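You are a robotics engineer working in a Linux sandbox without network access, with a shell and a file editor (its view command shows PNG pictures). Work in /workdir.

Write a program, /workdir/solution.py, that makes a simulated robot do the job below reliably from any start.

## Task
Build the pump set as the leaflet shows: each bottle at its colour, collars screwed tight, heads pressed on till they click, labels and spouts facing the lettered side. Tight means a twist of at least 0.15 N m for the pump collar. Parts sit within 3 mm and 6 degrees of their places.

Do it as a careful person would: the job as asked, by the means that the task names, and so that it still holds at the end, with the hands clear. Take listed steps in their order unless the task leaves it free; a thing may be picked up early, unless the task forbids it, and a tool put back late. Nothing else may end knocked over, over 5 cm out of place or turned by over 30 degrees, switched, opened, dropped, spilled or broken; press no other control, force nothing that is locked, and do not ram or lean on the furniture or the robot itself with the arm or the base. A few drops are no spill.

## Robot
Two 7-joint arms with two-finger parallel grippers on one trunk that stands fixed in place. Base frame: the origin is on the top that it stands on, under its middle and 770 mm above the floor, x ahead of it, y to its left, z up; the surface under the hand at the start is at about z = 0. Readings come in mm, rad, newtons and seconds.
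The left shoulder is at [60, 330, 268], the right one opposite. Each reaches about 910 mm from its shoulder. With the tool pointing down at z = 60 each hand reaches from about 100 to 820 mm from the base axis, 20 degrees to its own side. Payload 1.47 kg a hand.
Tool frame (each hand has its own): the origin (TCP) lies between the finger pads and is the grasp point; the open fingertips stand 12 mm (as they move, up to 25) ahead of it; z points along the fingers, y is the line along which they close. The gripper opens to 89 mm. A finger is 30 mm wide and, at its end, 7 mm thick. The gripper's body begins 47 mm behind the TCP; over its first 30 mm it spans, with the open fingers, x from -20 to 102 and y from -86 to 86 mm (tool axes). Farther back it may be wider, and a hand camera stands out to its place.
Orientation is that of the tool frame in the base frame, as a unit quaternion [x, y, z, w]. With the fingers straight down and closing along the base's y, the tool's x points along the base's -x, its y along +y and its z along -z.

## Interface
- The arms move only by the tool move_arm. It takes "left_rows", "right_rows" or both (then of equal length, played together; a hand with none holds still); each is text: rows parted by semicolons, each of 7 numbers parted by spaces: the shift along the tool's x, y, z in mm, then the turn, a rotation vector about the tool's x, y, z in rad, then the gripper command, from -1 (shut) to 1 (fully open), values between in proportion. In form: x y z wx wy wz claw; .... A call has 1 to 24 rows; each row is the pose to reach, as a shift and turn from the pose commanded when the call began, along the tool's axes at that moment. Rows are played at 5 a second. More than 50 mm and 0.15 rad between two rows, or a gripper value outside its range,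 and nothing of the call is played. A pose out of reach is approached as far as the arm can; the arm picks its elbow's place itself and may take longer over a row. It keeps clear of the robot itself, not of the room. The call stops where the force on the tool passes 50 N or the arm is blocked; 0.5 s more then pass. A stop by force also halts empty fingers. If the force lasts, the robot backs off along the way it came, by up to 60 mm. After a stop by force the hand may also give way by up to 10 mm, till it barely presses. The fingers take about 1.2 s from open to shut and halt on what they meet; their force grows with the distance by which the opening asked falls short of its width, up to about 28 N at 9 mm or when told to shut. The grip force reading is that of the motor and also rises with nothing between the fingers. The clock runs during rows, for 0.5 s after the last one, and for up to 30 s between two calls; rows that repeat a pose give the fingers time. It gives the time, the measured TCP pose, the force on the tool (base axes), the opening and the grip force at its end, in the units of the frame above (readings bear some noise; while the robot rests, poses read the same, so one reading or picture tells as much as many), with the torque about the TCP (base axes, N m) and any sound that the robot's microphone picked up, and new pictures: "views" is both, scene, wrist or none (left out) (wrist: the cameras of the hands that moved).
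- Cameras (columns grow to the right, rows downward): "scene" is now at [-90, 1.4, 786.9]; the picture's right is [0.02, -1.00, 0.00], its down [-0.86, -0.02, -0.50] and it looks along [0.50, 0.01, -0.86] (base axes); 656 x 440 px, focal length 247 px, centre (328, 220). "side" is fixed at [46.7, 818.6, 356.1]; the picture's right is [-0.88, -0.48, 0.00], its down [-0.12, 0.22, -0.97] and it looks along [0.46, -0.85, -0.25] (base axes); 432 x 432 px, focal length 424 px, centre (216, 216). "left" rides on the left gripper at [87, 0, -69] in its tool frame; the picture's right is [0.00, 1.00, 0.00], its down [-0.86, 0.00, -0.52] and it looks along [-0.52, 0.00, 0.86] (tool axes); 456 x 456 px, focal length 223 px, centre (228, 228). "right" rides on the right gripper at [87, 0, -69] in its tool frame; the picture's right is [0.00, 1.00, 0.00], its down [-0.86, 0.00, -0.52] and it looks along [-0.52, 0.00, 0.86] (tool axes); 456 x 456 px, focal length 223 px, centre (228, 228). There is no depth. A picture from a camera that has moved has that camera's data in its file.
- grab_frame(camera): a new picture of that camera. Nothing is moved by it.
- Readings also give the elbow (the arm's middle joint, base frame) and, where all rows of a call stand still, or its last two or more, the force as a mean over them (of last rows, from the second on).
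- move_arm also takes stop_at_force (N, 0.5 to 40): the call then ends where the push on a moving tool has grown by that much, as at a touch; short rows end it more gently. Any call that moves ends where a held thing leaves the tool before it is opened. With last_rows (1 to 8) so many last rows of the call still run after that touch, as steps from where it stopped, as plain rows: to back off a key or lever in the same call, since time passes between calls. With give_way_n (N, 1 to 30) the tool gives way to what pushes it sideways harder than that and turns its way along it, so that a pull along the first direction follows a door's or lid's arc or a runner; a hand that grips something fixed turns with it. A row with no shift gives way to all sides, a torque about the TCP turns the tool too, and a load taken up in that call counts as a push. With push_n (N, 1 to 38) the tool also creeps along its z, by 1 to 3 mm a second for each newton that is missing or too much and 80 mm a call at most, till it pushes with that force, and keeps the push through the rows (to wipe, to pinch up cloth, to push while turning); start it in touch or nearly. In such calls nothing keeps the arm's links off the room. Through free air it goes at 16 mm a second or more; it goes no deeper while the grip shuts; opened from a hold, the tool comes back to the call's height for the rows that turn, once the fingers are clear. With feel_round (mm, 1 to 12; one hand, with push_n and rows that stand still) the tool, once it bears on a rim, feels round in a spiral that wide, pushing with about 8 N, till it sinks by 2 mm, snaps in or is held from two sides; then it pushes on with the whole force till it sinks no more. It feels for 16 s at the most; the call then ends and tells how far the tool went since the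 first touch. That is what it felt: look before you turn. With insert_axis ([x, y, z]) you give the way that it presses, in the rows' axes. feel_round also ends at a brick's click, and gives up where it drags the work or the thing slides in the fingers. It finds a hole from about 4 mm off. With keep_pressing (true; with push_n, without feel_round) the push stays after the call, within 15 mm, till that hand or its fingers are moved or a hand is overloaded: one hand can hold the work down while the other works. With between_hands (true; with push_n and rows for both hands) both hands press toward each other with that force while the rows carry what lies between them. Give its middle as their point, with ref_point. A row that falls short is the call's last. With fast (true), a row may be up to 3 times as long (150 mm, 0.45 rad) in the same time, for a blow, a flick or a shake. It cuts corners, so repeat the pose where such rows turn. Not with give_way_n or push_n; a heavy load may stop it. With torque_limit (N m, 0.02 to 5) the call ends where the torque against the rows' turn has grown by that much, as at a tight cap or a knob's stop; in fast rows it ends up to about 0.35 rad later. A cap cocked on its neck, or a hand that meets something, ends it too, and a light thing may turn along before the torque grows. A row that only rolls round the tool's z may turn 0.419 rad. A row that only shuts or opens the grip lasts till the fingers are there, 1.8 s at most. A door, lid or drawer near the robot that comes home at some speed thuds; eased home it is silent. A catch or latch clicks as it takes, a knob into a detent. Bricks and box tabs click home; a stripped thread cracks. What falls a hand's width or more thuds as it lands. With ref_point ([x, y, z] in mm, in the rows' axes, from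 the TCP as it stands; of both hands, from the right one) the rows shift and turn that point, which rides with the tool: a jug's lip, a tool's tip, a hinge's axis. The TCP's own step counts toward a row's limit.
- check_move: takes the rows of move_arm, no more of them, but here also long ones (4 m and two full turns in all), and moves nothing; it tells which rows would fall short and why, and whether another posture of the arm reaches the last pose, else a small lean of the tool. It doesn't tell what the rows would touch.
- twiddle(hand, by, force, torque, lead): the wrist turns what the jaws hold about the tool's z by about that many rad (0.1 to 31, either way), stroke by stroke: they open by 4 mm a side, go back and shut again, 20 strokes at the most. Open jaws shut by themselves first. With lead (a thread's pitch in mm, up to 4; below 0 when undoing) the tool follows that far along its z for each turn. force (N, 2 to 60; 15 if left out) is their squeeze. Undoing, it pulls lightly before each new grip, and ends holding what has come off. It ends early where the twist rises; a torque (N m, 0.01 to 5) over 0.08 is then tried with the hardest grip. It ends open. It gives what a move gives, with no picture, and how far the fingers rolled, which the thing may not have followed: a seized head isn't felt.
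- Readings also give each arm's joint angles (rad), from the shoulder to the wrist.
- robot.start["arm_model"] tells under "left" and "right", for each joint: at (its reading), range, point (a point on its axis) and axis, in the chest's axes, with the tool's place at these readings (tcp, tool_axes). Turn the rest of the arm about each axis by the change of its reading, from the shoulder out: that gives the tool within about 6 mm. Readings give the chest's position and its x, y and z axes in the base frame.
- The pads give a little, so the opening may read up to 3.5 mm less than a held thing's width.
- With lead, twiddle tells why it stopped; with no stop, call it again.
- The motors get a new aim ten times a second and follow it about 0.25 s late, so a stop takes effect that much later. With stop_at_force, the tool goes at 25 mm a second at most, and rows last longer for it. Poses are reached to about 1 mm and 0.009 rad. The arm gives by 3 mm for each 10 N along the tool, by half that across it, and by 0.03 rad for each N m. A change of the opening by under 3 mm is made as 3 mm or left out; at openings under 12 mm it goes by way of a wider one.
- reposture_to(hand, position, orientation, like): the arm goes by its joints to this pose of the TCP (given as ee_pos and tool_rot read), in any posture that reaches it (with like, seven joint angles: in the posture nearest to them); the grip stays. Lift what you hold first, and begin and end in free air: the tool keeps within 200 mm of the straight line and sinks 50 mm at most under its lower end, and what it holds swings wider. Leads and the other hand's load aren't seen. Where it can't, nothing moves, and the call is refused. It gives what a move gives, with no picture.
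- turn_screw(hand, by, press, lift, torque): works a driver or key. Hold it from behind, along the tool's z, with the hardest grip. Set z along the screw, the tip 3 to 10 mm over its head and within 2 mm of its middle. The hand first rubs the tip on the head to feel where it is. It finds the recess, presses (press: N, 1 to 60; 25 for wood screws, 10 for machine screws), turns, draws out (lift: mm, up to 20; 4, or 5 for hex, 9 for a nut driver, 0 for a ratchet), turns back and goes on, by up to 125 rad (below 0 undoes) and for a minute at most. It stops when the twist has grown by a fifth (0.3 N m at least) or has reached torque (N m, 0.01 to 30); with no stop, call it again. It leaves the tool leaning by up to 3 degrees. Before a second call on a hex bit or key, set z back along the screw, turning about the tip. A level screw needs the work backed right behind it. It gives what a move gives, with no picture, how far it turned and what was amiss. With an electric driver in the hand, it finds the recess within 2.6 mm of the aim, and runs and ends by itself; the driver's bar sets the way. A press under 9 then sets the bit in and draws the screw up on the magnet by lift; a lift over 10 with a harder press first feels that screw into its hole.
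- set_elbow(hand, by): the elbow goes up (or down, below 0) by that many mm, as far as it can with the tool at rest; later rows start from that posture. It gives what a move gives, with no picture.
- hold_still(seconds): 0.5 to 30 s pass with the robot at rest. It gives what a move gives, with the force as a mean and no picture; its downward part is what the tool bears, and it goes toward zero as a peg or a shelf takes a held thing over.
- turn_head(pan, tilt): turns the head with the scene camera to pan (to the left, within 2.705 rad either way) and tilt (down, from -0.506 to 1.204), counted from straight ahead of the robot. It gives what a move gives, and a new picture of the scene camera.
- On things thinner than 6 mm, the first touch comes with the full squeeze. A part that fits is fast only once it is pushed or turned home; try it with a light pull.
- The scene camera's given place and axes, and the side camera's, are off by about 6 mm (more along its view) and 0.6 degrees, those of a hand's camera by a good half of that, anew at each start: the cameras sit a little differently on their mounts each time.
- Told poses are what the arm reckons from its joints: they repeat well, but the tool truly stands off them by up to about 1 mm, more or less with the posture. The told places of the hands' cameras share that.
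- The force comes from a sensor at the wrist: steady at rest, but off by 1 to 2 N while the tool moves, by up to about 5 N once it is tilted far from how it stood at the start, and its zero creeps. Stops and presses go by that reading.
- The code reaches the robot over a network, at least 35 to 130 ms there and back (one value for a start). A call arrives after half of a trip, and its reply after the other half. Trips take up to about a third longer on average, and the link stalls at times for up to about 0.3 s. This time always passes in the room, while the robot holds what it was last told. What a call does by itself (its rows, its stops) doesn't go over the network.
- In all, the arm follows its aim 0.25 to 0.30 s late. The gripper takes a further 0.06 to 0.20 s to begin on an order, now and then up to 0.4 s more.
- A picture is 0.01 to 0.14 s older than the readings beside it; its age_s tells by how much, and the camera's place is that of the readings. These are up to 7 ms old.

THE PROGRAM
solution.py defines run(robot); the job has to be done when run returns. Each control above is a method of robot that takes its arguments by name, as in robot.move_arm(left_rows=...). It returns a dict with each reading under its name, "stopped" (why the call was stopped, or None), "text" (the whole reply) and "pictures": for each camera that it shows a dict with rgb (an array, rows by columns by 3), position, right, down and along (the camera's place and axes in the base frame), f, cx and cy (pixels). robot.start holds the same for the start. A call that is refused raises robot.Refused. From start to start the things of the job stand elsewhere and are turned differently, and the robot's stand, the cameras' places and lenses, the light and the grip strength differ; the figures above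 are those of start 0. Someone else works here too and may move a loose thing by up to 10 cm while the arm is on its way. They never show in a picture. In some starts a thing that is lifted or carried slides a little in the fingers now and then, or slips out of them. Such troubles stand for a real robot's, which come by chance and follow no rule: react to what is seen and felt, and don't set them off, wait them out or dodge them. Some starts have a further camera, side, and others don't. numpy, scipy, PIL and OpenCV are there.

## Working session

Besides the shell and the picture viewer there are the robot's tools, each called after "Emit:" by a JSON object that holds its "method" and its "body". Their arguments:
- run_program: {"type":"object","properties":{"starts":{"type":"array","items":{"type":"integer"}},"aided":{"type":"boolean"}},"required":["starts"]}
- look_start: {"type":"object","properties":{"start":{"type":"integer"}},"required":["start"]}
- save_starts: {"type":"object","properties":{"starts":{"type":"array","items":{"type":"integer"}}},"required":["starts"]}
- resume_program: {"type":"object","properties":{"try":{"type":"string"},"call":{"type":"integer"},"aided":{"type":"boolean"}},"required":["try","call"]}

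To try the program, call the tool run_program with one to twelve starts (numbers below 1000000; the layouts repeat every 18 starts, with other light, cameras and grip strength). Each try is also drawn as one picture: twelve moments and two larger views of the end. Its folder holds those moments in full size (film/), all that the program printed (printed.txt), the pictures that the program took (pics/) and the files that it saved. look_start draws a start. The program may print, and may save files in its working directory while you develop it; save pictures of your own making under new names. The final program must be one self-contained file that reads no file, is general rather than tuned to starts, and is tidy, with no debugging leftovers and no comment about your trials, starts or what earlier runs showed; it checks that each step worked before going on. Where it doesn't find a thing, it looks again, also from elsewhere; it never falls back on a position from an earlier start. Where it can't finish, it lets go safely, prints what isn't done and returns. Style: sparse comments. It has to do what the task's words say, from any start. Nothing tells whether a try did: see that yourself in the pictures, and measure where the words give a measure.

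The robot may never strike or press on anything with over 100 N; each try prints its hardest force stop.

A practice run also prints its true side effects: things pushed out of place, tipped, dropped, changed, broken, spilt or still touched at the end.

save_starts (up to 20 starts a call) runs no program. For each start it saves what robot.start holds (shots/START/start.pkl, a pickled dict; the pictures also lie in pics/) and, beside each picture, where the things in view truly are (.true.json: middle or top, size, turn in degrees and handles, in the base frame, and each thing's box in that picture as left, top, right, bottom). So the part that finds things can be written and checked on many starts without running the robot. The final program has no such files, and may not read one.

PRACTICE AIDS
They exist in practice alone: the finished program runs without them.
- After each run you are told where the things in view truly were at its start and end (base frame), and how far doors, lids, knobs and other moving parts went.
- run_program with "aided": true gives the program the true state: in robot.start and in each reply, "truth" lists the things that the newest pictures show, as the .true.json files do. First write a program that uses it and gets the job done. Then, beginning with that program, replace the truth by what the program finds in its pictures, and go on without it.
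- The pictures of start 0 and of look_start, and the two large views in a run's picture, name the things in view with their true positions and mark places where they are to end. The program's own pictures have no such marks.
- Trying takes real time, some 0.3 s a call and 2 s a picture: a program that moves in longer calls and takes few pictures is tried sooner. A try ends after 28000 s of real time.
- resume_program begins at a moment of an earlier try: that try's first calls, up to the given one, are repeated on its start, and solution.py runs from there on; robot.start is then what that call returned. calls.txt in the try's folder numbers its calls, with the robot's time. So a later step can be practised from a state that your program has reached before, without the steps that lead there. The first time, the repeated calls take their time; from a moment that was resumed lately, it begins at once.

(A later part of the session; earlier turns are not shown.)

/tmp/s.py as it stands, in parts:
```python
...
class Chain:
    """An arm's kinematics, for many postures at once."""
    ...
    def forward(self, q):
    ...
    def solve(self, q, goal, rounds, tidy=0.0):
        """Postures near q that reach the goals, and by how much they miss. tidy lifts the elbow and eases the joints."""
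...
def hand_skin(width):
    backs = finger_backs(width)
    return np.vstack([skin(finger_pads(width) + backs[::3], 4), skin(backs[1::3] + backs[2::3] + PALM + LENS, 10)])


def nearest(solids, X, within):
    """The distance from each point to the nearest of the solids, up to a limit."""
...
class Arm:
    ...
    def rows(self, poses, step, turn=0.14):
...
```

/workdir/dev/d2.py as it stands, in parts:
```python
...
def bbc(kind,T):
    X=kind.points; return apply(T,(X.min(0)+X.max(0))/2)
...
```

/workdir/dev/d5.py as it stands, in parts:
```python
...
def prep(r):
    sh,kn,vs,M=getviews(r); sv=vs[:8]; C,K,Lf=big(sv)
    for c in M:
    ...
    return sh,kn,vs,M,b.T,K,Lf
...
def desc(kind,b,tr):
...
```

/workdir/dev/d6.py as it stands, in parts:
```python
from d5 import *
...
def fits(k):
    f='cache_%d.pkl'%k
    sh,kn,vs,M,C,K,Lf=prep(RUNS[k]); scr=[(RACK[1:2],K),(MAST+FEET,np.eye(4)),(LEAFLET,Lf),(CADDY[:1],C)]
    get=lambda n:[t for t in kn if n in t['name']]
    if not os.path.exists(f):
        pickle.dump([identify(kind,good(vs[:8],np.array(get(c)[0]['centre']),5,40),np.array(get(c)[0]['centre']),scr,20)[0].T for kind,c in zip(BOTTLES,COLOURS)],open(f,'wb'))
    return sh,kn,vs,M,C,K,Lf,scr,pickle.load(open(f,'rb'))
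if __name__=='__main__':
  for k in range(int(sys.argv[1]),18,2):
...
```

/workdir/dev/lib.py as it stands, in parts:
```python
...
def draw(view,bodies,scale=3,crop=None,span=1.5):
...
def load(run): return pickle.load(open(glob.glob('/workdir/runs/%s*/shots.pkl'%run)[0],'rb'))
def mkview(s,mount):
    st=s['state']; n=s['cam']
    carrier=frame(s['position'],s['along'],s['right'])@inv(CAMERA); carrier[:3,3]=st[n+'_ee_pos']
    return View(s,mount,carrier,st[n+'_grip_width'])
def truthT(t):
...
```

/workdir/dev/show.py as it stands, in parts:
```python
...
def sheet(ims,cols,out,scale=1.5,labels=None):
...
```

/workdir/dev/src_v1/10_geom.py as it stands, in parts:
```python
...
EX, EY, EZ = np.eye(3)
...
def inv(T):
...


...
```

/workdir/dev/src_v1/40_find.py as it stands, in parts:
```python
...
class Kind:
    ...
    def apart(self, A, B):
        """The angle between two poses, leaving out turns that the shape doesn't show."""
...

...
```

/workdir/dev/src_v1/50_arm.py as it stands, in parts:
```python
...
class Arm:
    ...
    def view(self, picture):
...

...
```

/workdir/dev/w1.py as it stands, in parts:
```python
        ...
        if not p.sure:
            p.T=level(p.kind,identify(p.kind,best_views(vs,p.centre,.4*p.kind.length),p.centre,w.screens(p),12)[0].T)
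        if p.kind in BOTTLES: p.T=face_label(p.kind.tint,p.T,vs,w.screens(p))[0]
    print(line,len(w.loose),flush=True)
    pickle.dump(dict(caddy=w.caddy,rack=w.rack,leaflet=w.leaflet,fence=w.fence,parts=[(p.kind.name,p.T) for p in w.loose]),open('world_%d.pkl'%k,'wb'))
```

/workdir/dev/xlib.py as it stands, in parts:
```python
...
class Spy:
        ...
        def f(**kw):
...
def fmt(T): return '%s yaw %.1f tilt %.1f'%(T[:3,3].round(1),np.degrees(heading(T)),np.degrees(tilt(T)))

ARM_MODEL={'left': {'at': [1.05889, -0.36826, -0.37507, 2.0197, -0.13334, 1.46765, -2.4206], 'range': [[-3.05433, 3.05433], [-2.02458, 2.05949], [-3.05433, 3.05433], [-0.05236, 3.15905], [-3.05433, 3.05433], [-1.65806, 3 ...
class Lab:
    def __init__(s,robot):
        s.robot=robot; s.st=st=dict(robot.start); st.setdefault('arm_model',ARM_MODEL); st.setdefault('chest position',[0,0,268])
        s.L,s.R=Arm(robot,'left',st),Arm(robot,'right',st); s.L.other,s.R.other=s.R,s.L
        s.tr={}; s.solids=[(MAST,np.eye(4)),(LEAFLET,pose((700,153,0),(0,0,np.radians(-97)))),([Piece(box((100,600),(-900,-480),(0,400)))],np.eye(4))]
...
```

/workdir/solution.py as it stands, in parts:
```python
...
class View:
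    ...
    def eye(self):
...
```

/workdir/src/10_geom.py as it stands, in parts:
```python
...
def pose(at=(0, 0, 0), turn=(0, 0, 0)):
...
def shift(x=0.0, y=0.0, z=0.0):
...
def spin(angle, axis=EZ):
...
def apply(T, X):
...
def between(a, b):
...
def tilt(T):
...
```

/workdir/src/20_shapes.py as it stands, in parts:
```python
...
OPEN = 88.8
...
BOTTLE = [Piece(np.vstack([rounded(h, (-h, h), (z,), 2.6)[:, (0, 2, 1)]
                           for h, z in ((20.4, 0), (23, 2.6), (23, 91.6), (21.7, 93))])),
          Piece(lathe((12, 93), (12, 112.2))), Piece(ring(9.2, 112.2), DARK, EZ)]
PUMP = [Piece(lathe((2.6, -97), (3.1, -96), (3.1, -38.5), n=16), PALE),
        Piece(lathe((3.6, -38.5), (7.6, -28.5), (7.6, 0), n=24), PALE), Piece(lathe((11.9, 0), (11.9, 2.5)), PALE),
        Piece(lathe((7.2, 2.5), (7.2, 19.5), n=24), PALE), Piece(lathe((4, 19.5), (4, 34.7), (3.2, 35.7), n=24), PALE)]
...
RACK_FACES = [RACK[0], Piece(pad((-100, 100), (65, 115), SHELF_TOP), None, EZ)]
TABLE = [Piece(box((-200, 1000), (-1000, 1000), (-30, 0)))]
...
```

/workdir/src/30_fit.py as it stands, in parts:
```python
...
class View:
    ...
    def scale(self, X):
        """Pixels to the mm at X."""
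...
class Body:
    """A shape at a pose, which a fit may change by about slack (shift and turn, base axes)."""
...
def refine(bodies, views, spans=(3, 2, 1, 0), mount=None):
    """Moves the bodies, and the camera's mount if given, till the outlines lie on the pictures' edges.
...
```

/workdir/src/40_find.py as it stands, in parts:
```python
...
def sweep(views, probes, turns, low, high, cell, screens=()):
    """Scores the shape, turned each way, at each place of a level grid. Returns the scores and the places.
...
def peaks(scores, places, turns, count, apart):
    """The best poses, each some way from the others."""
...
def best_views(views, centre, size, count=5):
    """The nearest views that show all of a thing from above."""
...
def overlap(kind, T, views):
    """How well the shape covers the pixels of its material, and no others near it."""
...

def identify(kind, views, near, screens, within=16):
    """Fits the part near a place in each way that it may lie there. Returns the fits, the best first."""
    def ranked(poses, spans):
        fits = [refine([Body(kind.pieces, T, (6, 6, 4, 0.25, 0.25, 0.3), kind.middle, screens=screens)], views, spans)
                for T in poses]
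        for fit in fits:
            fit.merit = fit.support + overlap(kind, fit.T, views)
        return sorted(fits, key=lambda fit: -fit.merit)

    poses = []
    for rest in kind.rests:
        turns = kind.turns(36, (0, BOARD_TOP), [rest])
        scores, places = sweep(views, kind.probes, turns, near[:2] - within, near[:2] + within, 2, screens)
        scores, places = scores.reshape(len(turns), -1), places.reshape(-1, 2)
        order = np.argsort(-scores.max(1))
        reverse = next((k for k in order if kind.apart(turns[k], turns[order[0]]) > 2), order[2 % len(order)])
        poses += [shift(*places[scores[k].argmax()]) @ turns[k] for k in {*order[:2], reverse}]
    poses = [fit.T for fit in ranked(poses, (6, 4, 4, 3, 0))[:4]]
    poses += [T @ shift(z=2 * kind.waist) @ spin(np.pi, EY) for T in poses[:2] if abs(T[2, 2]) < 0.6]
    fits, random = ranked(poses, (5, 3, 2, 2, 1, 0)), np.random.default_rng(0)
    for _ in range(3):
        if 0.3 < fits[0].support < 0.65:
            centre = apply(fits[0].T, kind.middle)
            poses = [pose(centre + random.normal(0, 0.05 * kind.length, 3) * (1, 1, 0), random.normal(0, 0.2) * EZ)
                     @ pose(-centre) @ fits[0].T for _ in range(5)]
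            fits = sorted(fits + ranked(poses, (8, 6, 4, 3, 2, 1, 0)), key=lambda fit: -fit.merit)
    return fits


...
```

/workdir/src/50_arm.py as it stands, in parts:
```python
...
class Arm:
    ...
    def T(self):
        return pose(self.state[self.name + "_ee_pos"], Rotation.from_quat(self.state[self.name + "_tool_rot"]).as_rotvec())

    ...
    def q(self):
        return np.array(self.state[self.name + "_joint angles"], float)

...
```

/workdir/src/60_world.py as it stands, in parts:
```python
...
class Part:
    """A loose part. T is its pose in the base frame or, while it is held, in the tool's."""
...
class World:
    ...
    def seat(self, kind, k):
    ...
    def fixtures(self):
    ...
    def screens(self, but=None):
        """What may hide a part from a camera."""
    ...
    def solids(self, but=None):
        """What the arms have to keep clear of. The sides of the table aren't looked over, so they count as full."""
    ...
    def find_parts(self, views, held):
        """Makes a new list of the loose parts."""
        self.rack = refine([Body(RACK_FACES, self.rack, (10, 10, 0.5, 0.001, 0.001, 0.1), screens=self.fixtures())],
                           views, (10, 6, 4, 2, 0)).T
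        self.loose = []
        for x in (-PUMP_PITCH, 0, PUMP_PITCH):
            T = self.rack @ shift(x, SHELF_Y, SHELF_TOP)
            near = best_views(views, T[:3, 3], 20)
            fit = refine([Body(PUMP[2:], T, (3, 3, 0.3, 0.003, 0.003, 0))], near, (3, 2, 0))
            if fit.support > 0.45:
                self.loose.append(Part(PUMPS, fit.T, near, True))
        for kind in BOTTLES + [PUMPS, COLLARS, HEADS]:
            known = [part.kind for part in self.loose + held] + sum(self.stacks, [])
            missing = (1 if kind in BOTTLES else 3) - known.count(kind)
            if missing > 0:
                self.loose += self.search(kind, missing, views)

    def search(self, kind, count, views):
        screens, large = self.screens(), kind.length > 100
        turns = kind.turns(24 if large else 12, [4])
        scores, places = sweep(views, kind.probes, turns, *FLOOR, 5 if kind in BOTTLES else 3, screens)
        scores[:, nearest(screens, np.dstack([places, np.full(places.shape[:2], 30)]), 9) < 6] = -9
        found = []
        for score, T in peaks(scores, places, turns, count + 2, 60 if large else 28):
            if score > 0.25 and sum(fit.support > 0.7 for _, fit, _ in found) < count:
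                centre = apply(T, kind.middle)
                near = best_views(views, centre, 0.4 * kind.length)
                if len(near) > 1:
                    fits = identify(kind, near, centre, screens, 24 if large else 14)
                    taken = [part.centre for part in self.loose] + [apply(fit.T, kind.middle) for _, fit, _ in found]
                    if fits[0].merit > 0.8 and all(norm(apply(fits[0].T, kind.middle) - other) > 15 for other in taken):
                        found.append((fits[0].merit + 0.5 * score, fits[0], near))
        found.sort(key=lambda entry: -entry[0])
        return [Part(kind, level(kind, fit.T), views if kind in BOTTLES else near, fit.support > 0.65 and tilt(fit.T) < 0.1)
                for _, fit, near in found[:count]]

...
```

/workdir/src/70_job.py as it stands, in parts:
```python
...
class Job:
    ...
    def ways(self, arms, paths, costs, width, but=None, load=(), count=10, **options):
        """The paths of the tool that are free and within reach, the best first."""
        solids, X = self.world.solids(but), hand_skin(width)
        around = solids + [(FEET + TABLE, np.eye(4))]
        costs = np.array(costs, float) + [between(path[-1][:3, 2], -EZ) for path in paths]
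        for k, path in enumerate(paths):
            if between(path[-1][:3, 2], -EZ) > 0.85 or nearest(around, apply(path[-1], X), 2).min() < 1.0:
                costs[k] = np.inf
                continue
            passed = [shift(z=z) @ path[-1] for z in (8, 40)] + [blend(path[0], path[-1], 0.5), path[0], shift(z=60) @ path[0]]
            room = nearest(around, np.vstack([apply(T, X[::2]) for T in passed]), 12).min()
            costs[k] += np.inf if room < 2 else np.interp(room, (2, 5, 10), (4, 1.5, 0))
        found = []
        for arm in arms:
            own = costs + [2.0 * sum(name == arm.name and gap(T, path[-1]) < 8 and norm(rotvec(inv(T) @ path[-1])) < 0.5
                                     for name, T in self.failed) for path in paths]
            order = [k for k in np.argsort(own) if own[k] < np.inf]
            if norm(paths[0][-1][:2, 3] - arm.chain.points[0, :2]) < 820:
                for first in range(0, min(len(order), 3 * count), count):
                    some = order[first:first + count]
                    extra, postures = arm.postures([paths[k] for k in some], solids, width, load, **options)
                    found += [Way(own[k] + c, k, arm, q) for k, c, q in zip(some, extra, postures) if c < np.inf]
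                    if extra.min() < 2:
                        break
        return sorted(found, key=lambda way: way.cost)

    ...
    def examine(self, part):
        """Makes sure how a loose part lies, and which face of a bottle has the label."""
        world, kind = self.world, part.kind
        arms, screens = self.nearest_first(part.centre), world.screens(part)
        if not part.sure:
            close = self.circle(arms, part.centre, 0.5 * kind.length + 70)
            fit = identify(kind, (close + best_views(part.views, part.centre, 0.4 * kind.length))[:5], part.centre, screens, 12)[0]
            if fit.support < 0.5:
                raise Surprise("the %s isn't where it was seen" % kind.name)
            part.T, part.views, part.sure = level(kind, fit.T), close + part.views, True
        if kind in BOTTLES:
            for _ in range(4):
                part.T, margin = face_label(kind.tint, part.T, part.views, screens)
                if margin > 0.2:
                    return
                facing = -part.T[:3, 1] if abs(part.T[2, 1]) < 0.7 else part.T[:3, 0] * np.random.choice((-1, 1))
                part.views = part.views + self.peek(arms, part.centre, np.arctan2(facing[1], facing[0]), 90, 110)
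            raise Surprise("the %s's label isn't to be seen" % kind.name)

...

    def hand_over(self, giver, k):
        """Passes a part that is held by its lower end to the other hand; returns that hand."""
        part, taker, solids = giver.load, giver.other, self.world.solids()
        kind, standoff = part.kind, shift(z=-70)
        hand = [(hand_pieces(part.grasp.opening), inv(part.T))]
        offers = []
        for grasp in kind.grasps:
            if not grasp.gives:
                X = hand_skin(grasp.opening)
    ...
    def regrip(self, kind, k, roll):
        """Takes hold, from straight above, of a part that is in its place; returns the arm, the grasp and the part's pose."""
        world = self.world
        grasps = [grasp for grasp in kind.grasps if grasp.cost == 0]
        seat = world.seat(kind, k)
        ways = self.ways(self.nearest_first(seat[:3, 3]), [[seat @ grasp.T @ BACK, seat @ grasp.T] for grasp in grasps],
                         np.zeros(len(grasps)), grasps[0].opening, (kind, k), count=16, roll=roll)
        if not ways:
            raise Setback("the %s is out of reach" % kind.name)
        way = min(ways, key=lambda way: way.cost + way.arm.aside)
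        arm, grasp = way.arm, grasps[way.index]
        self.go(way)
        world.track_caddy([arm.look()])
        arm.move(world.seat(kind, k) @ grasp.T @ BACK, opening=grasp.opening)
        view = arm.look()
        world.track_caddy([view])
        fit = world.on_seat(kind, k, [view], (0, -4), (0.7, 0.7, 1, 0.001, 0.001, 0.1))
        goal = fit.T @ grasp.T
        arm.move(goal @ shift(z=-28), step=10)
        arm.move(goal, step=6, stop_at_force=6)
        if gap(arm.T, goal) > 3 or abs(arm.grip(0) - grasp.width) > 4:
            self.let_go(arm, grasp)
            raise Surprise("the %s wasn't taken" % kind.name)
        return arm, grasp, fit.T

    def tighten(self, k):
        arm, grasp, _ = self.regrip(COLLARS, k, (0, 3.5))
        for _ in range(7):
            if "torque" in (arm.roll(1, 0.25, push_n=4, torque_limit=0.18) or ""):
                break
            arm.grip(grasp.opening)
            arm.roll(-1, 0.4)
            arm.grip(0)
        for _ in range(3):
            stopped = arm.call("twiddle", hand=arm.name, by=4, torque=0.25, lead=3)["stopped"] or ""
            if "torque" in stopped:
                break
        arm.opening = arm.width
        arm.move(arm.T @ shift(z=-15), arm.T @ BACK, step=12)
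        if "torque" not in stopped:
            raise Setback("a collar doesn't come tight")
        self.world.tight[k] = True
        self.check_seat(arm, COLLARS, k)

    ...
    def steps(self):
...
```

```bash
cd /workdir/dev; cat > t3.py <<'E'
from d5 import *
ims=[]
for k in (6,16,1,3,17):
    sh,kn,vs,M,C,K,Lf=prep(RUNS[k]); w=World(); w.caddy,w.rack,w.leaflet=C,K,Lf
    use=[v for v,s in zip(vs,sh) if s['tag']!='close']; R=truthT([t for t in kn if 'rack' in t['name']][0])
    for u in (use,vs[:8]):
      for scr in (w.fixtures(),[]):
        b=refine([Body(RACK_FACES, K, (10, 10, 0.5, 0.001, 0.001, 0.1), screens=scr)],u, (10, 6, 4, 2, 0)); line='%d %s %s z%.1f %.2f'%(k,err(K,R),err(b.T,R),b.T[2,3],b.support)
        for x in (-62,0,62):
            T=b.T@shift(x,90,112); near=best_views(use,T[:3,3],20); line+=' | %d %.2f'%(len(near),refine([Body(PUMP[2:], T, (3, 3, 0.3, 0.003, 0.003, 0))], near, (3, 2, 0)).support)
        print(line)
E
python3 t3.py
```

```text
6 (-6 -3 -1°) (0 -8 0°) z-0.1 0.52 | 4 0.18 | 3 0.08 | 3 0.10
6 (-6 -3 -1°) (0 -8 0°) z-0.0 0.48 | 4 0.18 | 3 0.13 | 3 0.11
6 (-6 -3 -1°) (-0 -0 0°) z-0.0 0.73 | 4 0.87 | 4 0.81 | 3 0.88
6 (-6 -3 -1°) (-0 -0 0°) z-0.0 0.69 | 4 0.87 | 4 0.81 | 3 0.88
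16 (2 3 -0°) (0 -5 -1°) z0.3 0.62 | 4 0.79 | 4 0.81 | 4 0.14
16 (2 3 -0°) (0 -5 -1°) z-0.1 0.57 | 4 0.75 | 4 0.72 | 4 0.14
16 (2 3 -0°) (0 -0 -0°) z-0.3 0.81 | 4 0.75 | 4 0.75 | 4 0.87
16 (2 3 -0°) (0 -0 -0°) z-0.3 0.75 | 4 0.74 | 4 0.73 | 4 0.86
1 (7 -2 1°) (0 -5 -0°) z0.3 0.63 | 4 0.49 | 4 0.49 | 3 0.23
1 (7 -2 1°) (0 -5 -0°) z0.1 0.60 | 4 0.38 | 4 0.24 | 3 0.21
1 (7 -2 1°) (1 -0 -0°) z-0.2 0.80 | 4 0.83 | 4 0.83 | 3 0.82
1 (7 -2 1°) (1 -0 -0°) z-0.2 0.76 | 4 0.83 | 4 0.83 | 3 0.81
3 (4 -6 1°) (0 -7 0°) z-0.1 0.52 | 4 0.16 | 4 0.17 | 3 0.05
3 (4 -6 1°) (-0 -7 0°) z-0.2 0.48 | 4 0.18 | 4 0.17 | 3 0.05
3 (4 -6 1°) (-1 -0 0°) z-0.1 0.77 | 4 0.84 | 4 0.86 | 3 0.84
3 (4 -6 1°) (-1 -0 0°) z-0.1 0.73 | 4 0.84 | 4 0.86 | 3 0.84
17 (1 0 -2°) (-0 -6 -1°) z0.1 0.58 | 5 0.43 | 4 0.23 | 4 0.65
17 (1 0 -2°) (-0 -6 -1°) z0.1 0.55 | 5 0.48 | 4 0.23 | 4 0.64
17 (1 0 -2°) (-0 -0 -0°) z0.2 0.81 | 5 0.77 | 4 0.80 | 4 0.78
17 (1 0 -2°) (-0 -0 -0°) z0.2 0.77 | 5 0.77 | 4 0.80 | 4 0.78
```

```bash
cd /workdir; python3 - <<'E'
p='src/60_world.py'; s=open(p).read()
s=s.replace('''                           views, (10, 6, 4, 2, 0)).T''','''                           [view for view in views if view.eye[2] > 350], (10, 6, 4, 2, 0)).T''')
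s=s.replace('near, (3, 2, 0))\n','near, (5, 3, 2, 0))\n')
open(p,'w').write(s)
E
cd dev; cat > t4.py <<'E'
from d5 import *
for k,X in ((9,(173,156,24)),(6,(118,215,24)),(0,(219,232,24))):
    sh,kn,vs,M,C,K,Lf=prep(RUNS[k]); w=World(); w.caddy,w.rack,w.leaflet=C,K,Lf; kind=BOTTLES[2]
    use=[v for v,s in zip(vs,sh) if s['tag']!='close']; tr=[t for t in kn if 'orange' in t['name']][0]
    turns=kind.turns(24,[4]); S,P=sweep(use,kind.probes,turns,*FLOOR,5,w.screens()); s,T=peaks(S,P,turns,1,60)[0]; c=apply(T,kind.middle); print(k,s,c-X)
    for vv in (use,vs):
      for within in (24,36):
        near=best_views(vv,c,45); f=identify(kind,near,c,w.screens(),within); print('  ',len(near),within,[desc(kind,b,tr) for b in f[:4]])
E
python3 t4.py
```

```text
9 0.48507753014564514 [12. -6.  3.]
   5 24 ['[0.37 0.81 d33.3 t87 y1]', '[0.36 0.81 d33.6 t87 y2]', '[0.36 0.81 d33.6 t87 y2]', '[0.35 0.80 d31.9 t87 y0]']
   5 36 ['[0.37 0.81 d33.4 t87 y1]', '[0.36 0.81 d33.6 t87 y2]', '[0.36 0.81 d33.6 t87 y2]', '[0.36 0.81 d33.6 t87 y2]']
   5 24 ['[0.86 1.65 d0.6 t90 y0]', '[0.85 1.65 d0.6 t90 y0]', '[0.76 1.50 d18.3 t89 y0]', '[0.76 1.50 d18.3 t89 y0]']
   5 36 ['[0.86 1.65 d0.6 t90 y0]', '[0.85 1.65 d0.6 t90 y0]', '[0.76 1.50 d18.3 t89 y0]', '[0.76 1.50 d18.3 t89 y0]']
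6 0.45518457889556885 [22. -5.  3.]
   5 24 ['[0.85 1.46 d0.7 t90 y0]', '[0.77 1.37 d18.4 t89 y0]', '[0.38 0.94 d16.9 t88 y13]', '[0.34 0.87 d9.0 t91 y16]']
   5 36 ['[0.85 1.46 d0.7 t90 y0]', '[0.77 1.37 d18.4 t89 y0]', '[0.38 0.94 d16.9 t88 y13]', '[0.34 0.87 d9.0 t91 y16]']
   5 24 ['[0.85 1.46 d0.7 t90 y0]', '[0.77 1.37 d18.4 t89 y0]', '[0.38 0.94 d16.9 t88 y13]', '[0.34 0.87 d9.0 t91 y16]']
   5 36 ['[0.85 1.46 d0.7 t90 y0]', '[0.77 1.37 d18.4 t89 y0]', '[0.38 0.94 d16.9 t88 y13]', '[0.34 0.87 d9.0 t91 y16]']
0 0.4803192615509033 [16. 18.  3.]
   5 24 ['[0.81 1.34 d0.6 t89 y0]', '[0.79 1.32 d0.7 t89 y0]', '[0.70 1.21 d17.4 t90 y0]', '[0.70 1.20 d17.7 t90 y0]']
   5 36 ['[0.81 1.34 d0.6 t89 y0]', '[0.79 1.32 d0.7 t89 y0]', '[0.70 1.21 d17.4 t90 y0]', '[0.70 1.20 d17.7 t90 y0]']
   5 24 ['[0.71 1.29 d0.7 t89 y0]', '[0.71 1.29 d0.7 t89 y0]', '[0.69 1.22 d18.2 t90 y0]', '[0.69 1.22 d17.9 t90 y0]']
   5 36 ['[0.71 1.29 d0.7 t89 y0]', '[0.71 1.29 d0.7 t89 y0]', '[0.69 1.22 d18.2 t90 y0]', '[0.69 1.22 d17.9 t90 y0]']
```

```bash
cd /workdir; python3 - <<'E'
p='src/40_find.py'; s=open(p).read()
s=s.replace('''        if 0.3 < fits[0].support < 0.65:
            centre = apply(fits[0].T, kind.middle)
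            poses = [pose(centre + random.normal(0, 0.05 * kind.length, 3) * (1, 1, 0), random.normal(0, 0.2) * EZ)
                     @ pose(-centre) @ fits[0].T for _ in range(5)]
''','''        if 0.25 < fits[0].support < 0.65:
            T = fits[0].T
            centre = apply(T, kind.middle)
            moves = kind.length * (random.normal(0, 0.04, (5, 3)) + np.outer((-0.28, -0.14, 0, 0.14, 0.28), T[:3, 2]))
            poses = [pose(centre + move * (1, 1, 0), random.normal(0, 0.15) * EZ) @ pose(-centre) @ T for move in moves]
            poses += reversed_poses([T])
''')
s=s.replace('''    poses += [T @ shift(z=2 * kind.waist) @ spin(np.pi, EY) for T in poses[:2] if abs(T[2, 2]) < 0.6]
    fits, random = ranked(poses, (5''','''    fits, random = ranked(poses + reversed_poses(poses[:2]), (5''')
s=s.replace('''    poses = []
    for rest in kind.rests:''','''    def reversed_poses(poses):
        return [T @ shift(z=2 * kind.waist) @ spin(np.pi, EY) for T in poses if abs(T[2, 2]) < 0.6]

    poses = []
    for rest in kind.rests:''')
open(p,'w').write(s)
p='src/60_world.py'; s=open(p).read()
s=s.replace('if fits[0].merit > 0.8 and all','if fits[0].merit + score > 1.1 and all')
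open(p,'w').write(s)
p='src/70_job.py'; s=open(p).read()
s=s.replace('part.centre, screens, 12)[0]','part.centre, screens)[0]')
open(p,'w').write(s)
p='src/40_find.py'; s=open(p).read()
s=s.replace('def identify(kind, views, near, screens, within=16):','def identify(kind, views, near, screens):').replace('''    poses = []
    for rest in kind.rests:''','''    poses, within = [], 24 if kind.length > 100 else 14
    for rest in kind.rests:''')
open(p,'w').write(s)
p='src/60_world.py'; s=open(p).read()
s=s.replace(', screens, 24 if large else 14)',', screens)')
open(p,'w').write(s)
E
cd dev; sed -i 's/w.screens(p),12)/w.screens(p))/' w1.py; sed -i 's/,scr,20)/,scr)/' d5.py d6.py; export OMP_NUM_THREADS=1 OPENBLAS_NUM_THREADS=1; (python3 w1.py 0 > o1.txt &  python3 w1.py 1 > o2.txt; wait); cat o1.txt o2.txt
```

```text
0 17s d1.2 d0.7 d0.8 t2.5 p1.2 o?0.6(89/90) c1.3 c?1.3(26/26) c?1.8(16/22) h1.2 h1.3 h?1.3(175/180) 12
2 15s d0.5 d0.6 d0.4 t0.8 p0.9 o0.5 c?0.8(18/23) c?0.8(6/0) c?2.6(25/22) h1.5 h?2.2(8/0) h?1.4(174/180) 12
4 15s d1.3 d0.8 d0.8 t0.6 p0.9 o0.3 c0.5 c1.1 c0.8 h1.3 h1.4 h?1.5(72/75) 12
6 15s d0.8 d0.7 d0.9 t1.8 p1.3 o?0.7(90/90) c?1.4(23/22) c1.1 c1.3 h1.6 h1.4 h1.3 12
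8 19s d1.6 d1.6 d1.7 t1.0 p?0.7(14/15) o1.0 c1.4 c?0.9(9/0) c1.0 h0.3 h0.7 h1.3 12
10 15s d0.6 d0.6 d0.7 t1.9 p1.9 o1.4 c?0.8(22/21) c0.9 c?1.0(6/0) h1.7 h1.1 h?1.5(176/180) 12
12 17s d0.9 d0.7 d0.7 t1.5 p1.9 o1.3 c1.0 c0.8 c0.8 h?0.8(72/75) h0.8 h?1.9(10/0) 12
14 18s d0.8 d0.8 d0.8 t0.9 p1.1 o?2.2(89/90) c0.6 c?0.9(6/0) c1.4 h?1.2(8/0) h1.1 h?1.1(26/24) 12
16 16s d0.9 d0.6 d1.0 t0.6 p?0.5(11/12) o0.7 c?1.9(16/23) c0.7 c0.5 h0.5 h0.4 h1.0 12
1 16s d0.4 d0.6 d0.4 t1.0 p1.5 o1.0 c0.9 c0.7 c0.8 h1.0 h0.8 h?0.4(178/180) 12
3 15s d1.1 d0.7 d0.7 t0.6 p0.9 o?1.4(13/13) c0.8 c?1.5(13/21) c1.5 h1.5 h1.6 h1.0 12
5 16s d1.2 d1.3 d1.0 t0.4 p1.0 o0.7 c1.2 c?0.7(13/21) c0.8 h0.9 h1.0 h1.4 12
7 17s d1.2 d0.9 d1.1 t1.6 p?3.9(91/90) o1.9 c?1.2(5/0) c1.6 c?1.1(5/0) h?2.0(10/0) h?1.5(175/180) h1.4 12
9 19s d0.7 d0.9 d0.6 t1.0 p1.6 o?37.9(88/90) c0.2 c0.8 c1.0 h0.9 h?1.6(88/90) h?0.8(177/180) 12
11 16s d0.6 d1.0 d0.4 t0.6 p0.9 o0.7 c0.4 c0.8 c1.1 h1.3 h?0.3(75/75) h0.9 12
13 17s d0.4 d0.4 d0.5 t1.2 p1.6 o2.0 c?1.4(28/26) c1.9 c1.4 h1.5 h1.6 h?0.5(6/0) 12
15 18s d0.2 d0.3 d0.4 t1.3 p?0.7(88/90) o0.8 c0.5 c0.6 c1.0 h1.3 h?0.8(90/90) h1.3 12
17 19s d1.0 d1.0 d0.9 t1.5 p0.6 o?2.4(93/90) c1.3 c0.8 c1.4 h0.9 h1.1 h0.7 12
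```

```bash
cd /workdir/dev; cat > v8.py <<'E'
from d5 import *
ims=[];labels=[]
k=9
sh,kn,vs,M,C,K,Lf=prep(RUNS[k]); w=World(); w.caddy,w.rack,w.leaflet=C,K,Lf; kind=BOTTLES[2]
use=[v for v,s in zip(vs,sh) if s['tag']!='close']; X=np.array((185,150,27.))
g=best_views(use,X,45); f=identify(kind,g,X,w.screens()); T=dict(pickle.load(open('world_9.pkl','rb'))['parts'])['orange bottle']; print(bbc(kind,T))
b=refine([Body(BOTTLE,T,screens=w.screens())],g); print(b.support,overlap(kind,b.T,g))
for B in (f[0],b):
  for v in g:
    cc=220*v.scale(X); ims.append(cv2.resize(draw(v,[B],260/cc,cc),(260,260))); labels.append(k)
sheet(ims,5,'a.png',1,labels)
E
python3 v8.py
```

```text
[172.72836201 155.80667608  24.34741073]
0.8247422680412371 0.7371265842669528
```

View /workdir/dev/a.png

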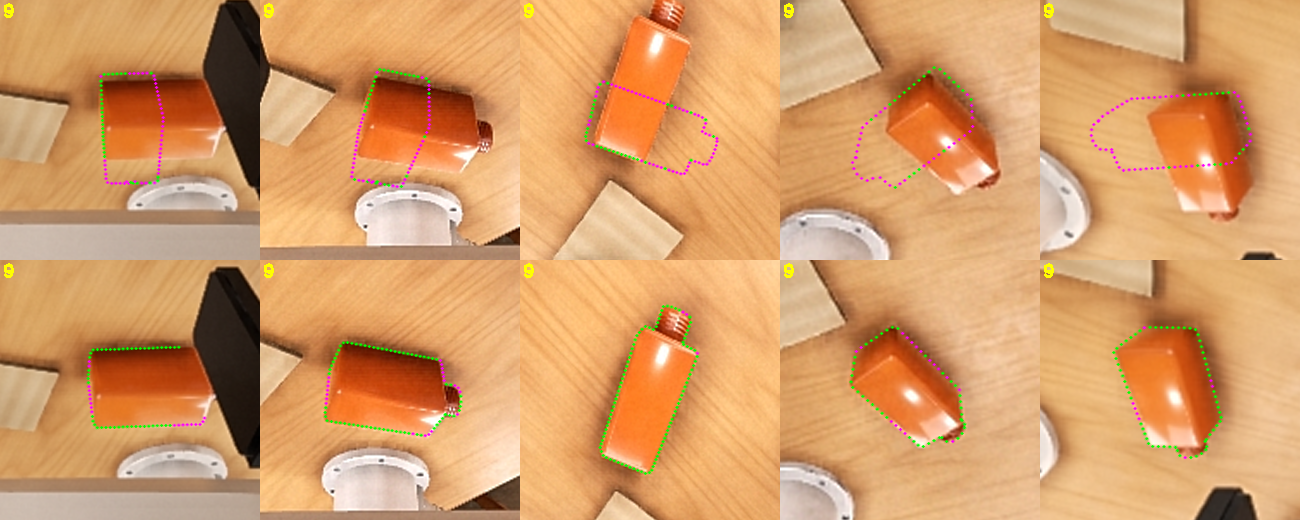

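```bash
cd /workdir; python3 - <<'E'
p='src/40_find.py'; s=open(p).read()
i=s.index('        order = np.argsort(-scores.max(1))'); j=s.index('    poses = [fit.T for fit in ranked')
s=s[:i]+'''        guesses = [(scores[k].max(), shift(*places[scores[k].argmax()]) @ turns[k]) for k in np.argsort(-scores.max(1))[:48]]
        guesses = [T for _, T in sorted(guesses, key=lambda guess: -guess[0] - overlap(kind, guess[1], views))]
        poses += guesses[:2] + [T for T in guesses[2:] if kind.apart(T, guesses[0]) > 2][:1]
'''+s[j:]
open(p,'w').write(s)
E
cd dev; export OMP_NUM_THREADS=1 OPENBLAS_NUM_THREADS=1; (python3 w1.py 0 > o1.txt &  python3 w1.py 1 > o2.txt; wait); cat o1.txt o2.txt
```

```text
0 20s d1.2 d0.7 d0.8 t2.5 p1.2 o?0.6(89/90) c1.3 c?1.3(26/26) c?1.8(16/22) h1.2 h1.4 h?1.3(175/180) 12
2 19s d0.5 d0.6 d0.4 t0.8 p0.9 o0.5 c?0.8(18/23) c?0.8(6/0) c?2.6(25/22) h1.5 h?2.2(8/0) h?1.4(174/180) 12
4 19s d1.3 d0.8 d0.8 t0.6 p0.9 o0.3 c0.5 c1.1 c0.8 h1.2 h1.4 h?1.5(72/75) 12
6 21s d0.8 d0.7 d0.9 t1.8 p1.3 o?0.7(90/90) c?1.4(23/22) c1.1 c1.3 h1.6 h1.4 h1.3 12
8 24s d1.6 d1.6 d1.7 t1.0 p?1.0(14/15) o1.1 c1.4 c?0.9(9/0) c1.0 h0.3 h0.7 h1.1 12
10 19s d0.6 d0.6 d0.7 t1.9 p1.9 o1.4 c?0.8(22/21) c0.9 c?1.0(6/0) h1.7 h1.1 h?1.5(176/180) 12
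12 19s d0.9 d0.7 d0.7 t1.5 p1.9 o1.4 c1.0 c0.8 c0.8 h?0.8(72/75) h0.8 h?1.9(10/0) 12
14 19s d0.8 d0.8 d0.8 t0.9 p1.1 o?2.2(89/90) c0.6 c?0.9(6/0) c1.4 h?1.2(8/0) h1.1 h?1.2(25/24) 12
16 19s d0.9 d0.6 d1.0 t0.6 p?0.5(11/12) o0.7 c?1.9(16/23) c0.7 c0.5 h0.5 h0.4 h1.0 12
1 19s d0.4 d0.6 d0.4 t1.0 p1.5 o1.1 c0.9 c0.7 c0.8 h1.0 h0.8 h?0.4(178/180) 12
3 20s d1.1 d0.7 d0.7 t0.6 p0.9 o?1.5(13/13) c0.8 c?1.5(13/21) c1.5 h1.5 h1.6 h1.0 12
5 21s d1.2 d1.3 d1.0 t0.4 p1.0 o0.7 c1.2 c?0.7(13/21) c0.8 h0.9 h1.0 h1.4 12
7 22s d1.2 d0.9 d1.1 t1.6 p?3.9(91/90) o2.0 c?1.2(5/0) c1.6 c?1.1(5/0) h?2.0(10/0) h?1.5(175/180) h1.4 12
9 22s d0.7 d0.9 d0.6 t1.0 p1.6 o?0.9(90/90) c0.2 c0.8 c1.0 h0.9 h?1.6(88/90) h?0.8(177/180) 12
11 21s d0.6 d1.0 d0.4 t0.6 p0.9 o0.7 c0.4 c0.8 c1.1 h1.3 h?0.3(75/75) h0.9 12
13 21s d0.4 d0.4 d0.5 t1.2 p1.6 o2.0 c?1.4(28/26) c1.9 c1.4 h1.5 h1.6 h?0.5(6/0) 12
15 21s d0.2 d0.3 d0.4 t1.2 p?0.7(88/90) o0.8 c0.5 c0.6 c1.0 h1.3 h?0.8(90/90) h1.3 12
17 21s d1.0 d1.0 d0.9 t1.7 p0.6 o?2.4(93/90) c1.3 c0.8 c1.4 h0.9 h1.1 h0.7 12
```

```bash
cd /workdir/dev; cat > fake.py <<'E'
from lib import *
from xl import ARM_MODEL
KINDS={k.name:k for k in BOTTLES+[PUMPS,COLLARS,HEADS]}
class Fake:
    class Refused(Exception): pass
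    def __init__(s):
        s.start={'arm_model':ARM_MODEL,'chest position':[0,0,268]}; s.ch={n:Chain(ARM_MODEL[n],np.array([0,0,268.])) for n in('left','right')}; s.q={}; s.w={'left':OPEN,'right':OPEN}; s.want=0; s.calls=0
        for n in s.ch: s.q[n]=s.ch[n].at.copy(); s.start.update(s.rep(n))
    def rep(s,n):
        T=s.ch[n].forward(s.q[n][None])[2][0]; s.calls+=1
        return {n+'_ee_pos':T[:3,3],n+'_tool_rot':Rotation.from_matrix(T[:3,:3]).as_quat(),n+'_joint angles':s.q[n],n+'_grip_width':s.w[n],'stopped':None,'text':'heard: snap'}
    def reposture_to(s,hand,like,**k): s.q[hand]=np.array(like); return s.rep(hand)
    def twiddle(s,hand,**k): s.w[hand]=49; return dict(s.rep(hand),stopped='torque')
    def move_arm(s,left_rows=None,right_rows=None,**k):
        n='left' if left_rows else 'right'; rows=np.array([r.split() for r in (left_rows or right_rows).split(';')],float); T0=s.ch[n].forward(s.q[n][None])[2][0]
        for r in rows:
            q,miss=s.ch[n].solve(s.q[n][None],(T0@pose(r[:3],r[3:6]))[None],8); s.q[n]=q[0]
        if miss[0]>1: print('    short',n,miss,q.round(1))
        s.w[n]=s.want if rows[-1,6]==-1 else (rows[-1,6]+1)*44.5
        return dict(s.rep(n),stopped='torque' if 'torque_limit' in k else None)
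def setup(k):
    r=Fake(); j=Job(r); d=pickle.load(open('world_%d.pkl'%k,'rb')); w=j.world
    w.caddy,w.rack,w.leaflet,w.fence=d['caddy'],d['rack'],d['leaflet'],d['fence']; w.loose=[Part(KINDS[n],T,[],True) for n,T in d['parts']]
    for a in j.arms: r.q[a.name]=a.rest; a.state.update(r.rep(a.name))
    j.stale=False; j.examine=lambda p:None; j.check_load=lambda a,v:None; j.aim=lambda kind,k,v:w.seat(kind,k); j.check_seat=lambda *a:None
    w.track=lambda *a:None; w.track_caddy=lambda *a:None; Arm.look=lambda s:None
    w.on_seat=lambda kind,k,*a:Body([],w.seat(kind,k)); j.check_labels=j.front_view
    def survey(): j.stale=False
    j.survey=survey
    return r,j
if __name__=='__main__':
  for k in map(int,sys.argv[1].split(',')):
    r,j=setup(k); out=[]; t0=time.time()
    pick,ways_in,go,ho=j.pick,j.ways_in,j.go,j.hand_over
    def p(part,way,grasp):
        r.want=grasp.width; out.append('%s%s%s%.1f'%(part.kind.name[0] if part.kind is not PUMPS else 'd',way.arm.name[0].upper(),'g' if grasp.gives else '',way.cost)); pick(part,way,grasp)
    def g(way):
        if sys._getframe(1).f_code.co_name in('insert','hand_over'): out[-1]+='>%.1f'%way.cost
        go(way)
    def h(giver,kk):
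        r.want=24.8 if giver.load.kind is HEADS else r.want; return ho(giver,kk)
    j.pick,j.go,j.hand_over=p,g,h
    for name,step,*args in j.steps():
        try:
            if step==j.tighten: r.want=34
            step(*args)
        except Setback as e: out.append('FAIL(%s: %s)'%(name,e)); break
    print(k,'%.0fs'%(time.time()-t0),r.calls,' '.join(out),flush=True)
E
grep "^ARM_MODEL" xlib.py > xl.py; export OMP_NUM_THREADS=1 OPENBLAS_NUM_THREADS=1; (python3 fake.py 0,2 > o1.txt 2>&1 &  python3 fake.py 1,9 > o2.txt 2>&1; wait); cat o1.txt o2.txt
```

```text
0 11s 253 tL0.7>0.1 pL0.1>0.5 oRg5.8>2.2>1.3 dR0.2>0.2 dR0.1>0.3 dR0.1>0.3 cL0.9>0.1 cR1.0>0.3 cR2.4>0.7 hL0.5>0.2 hL0.3>0.3 hLg6.5>2.1>0.3
2 12s 242 tL0.8>0.3 pL0.2>0.2 oL3.4>0.8 dR0.2>0.2 dR0.1>0.1 dR0.1>0.1 cL0.7>0.2 cR0.6>0.1 cL2.8>0.9 hL0.5>0.2 hL1.2>1.2 hLg6.2>2.9>0.4
1 16s 233 tL0.1>0.3 pL0.3>0.1 oL0.9>0.4 dR0.2>0.1 dR0.1>0.1 dR0.2>0.4 cR0.9>0.3 cL0.6>0.2 cL0.2>0.1 hL1.0>0.1 hL0.1>0.3 hLg5.2>3.3>0.5
9 9s 262 tL0.2>0.3 pL0.1>0.1 oRg5.3>0.7>0.4 dR0.1>0.1 dR0.1>0.1 dR0.1>0.1 cL1.0>0.1 cL2.2>0.6 cR1.8>0.5 hL0.7>0.2 hRg6.6>2.5>0.3 hLg9.0>2.1>0.2
```

```bash
cd /workdir; python3 - <<'E'
p='src/70_job.py'; s=open(p).read()
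s=s.replace('''            order = [k for k in np.argsort(own) if own[k] < np.inf]
''','''            own += 0.4 * (not arm.other.aside) + max(-arm.side * paths[0][-1][1, 3], 0) / 400
            order = [k for k in np.argsort(own) if own[k] < np.inf]
''')
s=s.replace('''        way = min(ways, key=lambda way: way.cost + way.arm.aside)
        arm, grasp = way.arm, grasps[way.index]
        self.go(way)
''','''        arm, grasp = ways[0].arm, grasps[ways[0].index]
        self.go(ways[0])
''')
open(p,'w').write(s)
E
cd dev; export OMP_NUM_THREADS=1 OPENBLAS_NUM_THREADS=1; (python3 fake.py 0,1,2,3,4,5,6,7,8 > o1.txt 2>&1 &  python3 fake.py 9,10,11,12,13,14,15,16,17 > o2.txt 2>&1; wait); cat o1.txt o2.txt
```

```text
0 12s 247 tL0.7>0.1 pL0.1>0.5 oRg6.8>2.6>1.7 dL0.8>0.2 dR0.5>0.3 dR0.1>0.5 cR1.3>0.1 cR0.8>0.5 cR2.4>1.0 hL0.8>0.2 hL0.6>0.3 hRg7.0>1.7>0.6
1 15s 233 tL0.1>0.3 pL0.3>0.1 oL0.9>0.4 dL0.8>0.1 dR0.6>0.3 dR0.2>0.8 cR0.9>0.3 cR1.1>0.4 cL1.1>0.1 hL1.5>0.1 hL0.4>0.3 hLg5.7>4.1>1.2
2 12s 244 tL0.8>0.3 pL0.2>0.2 oL3.4>0.8 dL0.7>0.1 dR0.6>0.4 dR0.1>0.3 cR1.7>0.8 cL1.1>0.3 cR2.9>0.8 hL1.2>0.2 hL1.9>1.2 hLg6.5>3.4>1.0
3 9s 216 tL0.8>0.4 pL0.1>0.3 oR1.5>0.4 dR0.1>0.2 dR0.1>0.3 dR0.1>0.4 cR1.1>0.1 cR5.0>0.4 cR1.8>0.6 hR2.1>0.3 hR1.7>0.5 hL1.3>0.3
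4 9s 193 tL0.6>0.5 pL0.4>0.2 oL2.2>0.3 dR0.5>0.1 dR0.1>0.2 dR0.1>0.4 cR0.3>0.1 cR0.6>0.2 cR0.9>0.4 hR1.4>0.3 hR2.5>0.6 FAIL(the head of the orange bottle: no head is within reach)
5 9s 218 tL0.5>0.2 pL0.1>0.5 oR1.4>0.3 dR0.0>0.2 dR0.1>0.2 dR0.1>0.2 cR0.2>0.2 cR3.3>0.4 cR1.6>0.5 hR1.1>0.5 hR1.7>0.5 hL1.3>0.2
6 10s 230 tL1.2>0.3 pL0.2>0.2 oLg6.2>1.1>0.5 dR0.1>0.3 dR0.1>0.1 dR0.1>0.1 cR1.6>0.3 cR1.7>0.3 cR0.5>0.1 hR2.2>0.5 hR2.8>0.3 hL1.6>0.4
7 11s 254 tL0.8>0.4 pLg5.1>2.1>0.9 oL3.7>0.7 dL0.6>0.3 dR0.5>0.4 dR0.1>0.5 cR1.7>0.6 cL2.7>0.2 cL1.1>0.3 hL1.3>0.3 hL2.1>0.4 hLg5.3>3.2>1.0
8 12s 220 tL0.2>0.1 pL0.6>0.6 oL2.4>0.3 dR0.6>0.1 dR0.1>0.1 dR0.1>0.4 cR0.9>0.1 cR3.2>0.4 cR0.7>0.3 hL0.9>0.2 hL0.8>0.2 hL1.5>0.5
9 9s 250 tL0.2>0.3 pL0.1>0.2 oRg6.1>1.3>0.9 dR0.5>0.1 dR0.1>0.1 dR0.1>0.1 cR1.1>0.2 cR2.9>0.1 cR1.8>0.5 hR1.8>0.2 hRg6.8>2.9>0.7 hLg9.4>2.5>0.6
10 12s 240 tL0.9>0.1 pL0.2>0.3 oL2.4>0.3 dL0.8>0.1 dR0.5>0.4 dR0.1>0.9 cR1.4>0.5 cR2.3>0.6 cR0.7>0.8 hL1.0>0.2 hL0.6>0.8 hLg7.5>2.7>1.3
11 8s 196 tL0.1>0.1 pL0.1>0.4 oL1.8>1.1 dL1.1>0.1 dR0.5>0.4 dR0.1>0.4 cR1.3>0.6 cR0.6>0.4 cR4.6>0.8 hL2.5>0.1 hL0.6>0.2 FAIL(the head of the orange bottle: no head is within reach)
12 7s 196 tL0.9>0.4 pL0.1>0.1 oL3.0>0.6 dL0.9>0.2 dR0.5>0.4 dR0.1>0.2 cR0.9>0.9 cL0.4>0.1 cL0.9>0.1 hL0.6>0.2 hL1.4>0.4 FAIL(the head of the orange bottle: no head is within reach)
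    short left [13.60289072] [[ 0.6 -0.3  0.2  2.6 -3.  -0.8 -2.2]]
13 13s 220 tL2.2>0.9 pL1.0>1.0 oL3.3>2.3 dL0.3>0.3 dL0.5>1.3 dL0.9>2.0 cL2.9>0.5 cL1.3>1.5 cL1.0>2.0 hL3.0>0.2 hL0.5>1.0 hL1.1>0.8
14 9s 225 tL0.2>0.2 pL0.1>0.5 oLg6.7>2.6>1.7 dR0.1>0.3 dR0.1>0.2 dR0.1>0.1 cR0.6>0.3 cR0.2>0.5 cR1.2>0.3 hR2.5>0.5 hR1.4>0.8 hR3.2>0.6
    short right [15.35616212] [[ 1.3  0.9  0.   0.5 -0.   1.7 -2.6]]
    short right [1.34100955] [[-0.6  0.   1.6  2.6 -0.1  0.8  1.4]]
15 14s 248 tL0.1>0.1 pLg5.1>2.6>0.7 oR2.5>0.5 dL0.9>0.1 dR0.5>0.3 dR0.1>0.2 cR0.5>0.5 cL3.6>0.5 cL3.8>0.4 hL1.7>0.3 hR2.2>0.3 hRg5.7>3.5>1.4
    short left [23.12095552] [[ 0.9  0.8  0.   0.7 -0.   1.7 -0.7]]
16 9s 213 tL0.1>0.2 pL0.4>0.3 oL2.2>0.4 dL0.5>0.1 dL1.0>0.2 dL1.7>0.2 cL0.2>0.1 cL1.2>0.4 cL8.7>0.7 hL0.6>0.4 hL0.5>0.1 hL1.3>0.1
17 5s 56 tL0.8>0.7 pL0.1>0.4 oLg7.0>3.4>1.2 FAIL(the orange bottle in its pocket: no free way for the right arm)
```

```bash
cd /workdir/dev; cat > t5.py <<'E'
from fake import *
for k in (4,11,12,9,15):
    r,j=setup(k); w=j.world; part=[p for p in w.loose if p.kind is HEADS and 1<tilt(p.T)<2][0]; kind=HEADS
    print(k,fmt(part.T),'low',apply(part.T,kind.points)[:,2].min().round(1),'up in part',part.T[2,:3].round(2), 'rack local',apply(inv(w.rack),part.centre).round())
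    res=[]
    for g in kind.grasps:
        T=part.T@g.T
        if g.gives and between(T[:3,2],-EZ)<.85:
            X=hand_skin(g.opening)
            res.append((nearest([(TABLE,np.eye(4))],apply(T,X),9).min(),nearest(w.solids(part),apply(T,X),9).min(),nearest([(kind.pieces,inv(g.T))],X,9).min(),np.degrees(between(T[:3,2],-EZ)),np.degrees(between(g.T[:3,2],-EZ))))
    res=np.array(res); print(res[np.argsort(-res[:,:3].min(1))[:4]].round(1))
E
python3 t5.py
```

```text
4 [ 252.4 -246.     9.1] yaw -47.1 tilt 75.4 low 0.1 up in part [0.94 0.23 0.25] rack local [  15. -139.   12.]
[[ 3.  -0.6  3.9 15.9 60. ]
 [ 2.3 -1.2  3.9 16.4 60. ]
 [ 3.  -1.6  4.  15.9 60. ]
 [ 2.3 -2.2  3.9 16.4 60. ]]
11 [ 250.9 -125.4    8.8] yaw -123.1 tilt 75.5 low 0.3 up in part [-0.94  0.22  0.25] rack local [ -82. -145.   12.]
[[ 3.   0.7  3.9 15.7 60. ]
 [ 3.   0.2  4.  15.7 60. ]
 [-0.4 -0.3  4.  19.6 60. ]
 [-0.4 -1.   3.9 19.6 60. ]]
12 [ 251.9 -319.4    9.2] yaw 7.1 tilt 76.0 low 0.5 up in part [0.95 0.21 0.24] rack local [128. -95.  12.]
[[ 0.7  0.8  5.1 12.3 75. ]
 [ 0.7  0.8  5.6 12.3 75. ]
 [ 0.1  1.8  3.9 19.8 60. ]
 [ 3.5 -0.3  3.9 16.2 60. ]]
9 [ 276.6 -442.1   10.9] yaw -10.7 tilt 88.7 low -1.6 up in part [-0.97  0.25  0.02] rack local [149. -93.  12.]
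[[ 4.   6.8  6.   4.7 90. ]
 [ 4.   4.2  5.1 14.4 75. ]
 [ 3.7  6.7  6.   5.6 90. ]
 [ 3.6  2.1  5.1 14.7 75. ]]
15 [232.4 -74.6  12.1] yaw -106.5 tilt 90.2 low -0.2 up in part [-0.97  0.23 -0.  ] rack local [-128. -144.   13.]
[[ 5.6  5.4  5.9 15.6 75. ]
 [ 5.6  4.3  5.1 15.6 75. ]
 [ 5.1  4.3  4.  30.4 60. ]
 [ 4.   4.   3.9 30.9 60. ]]
```

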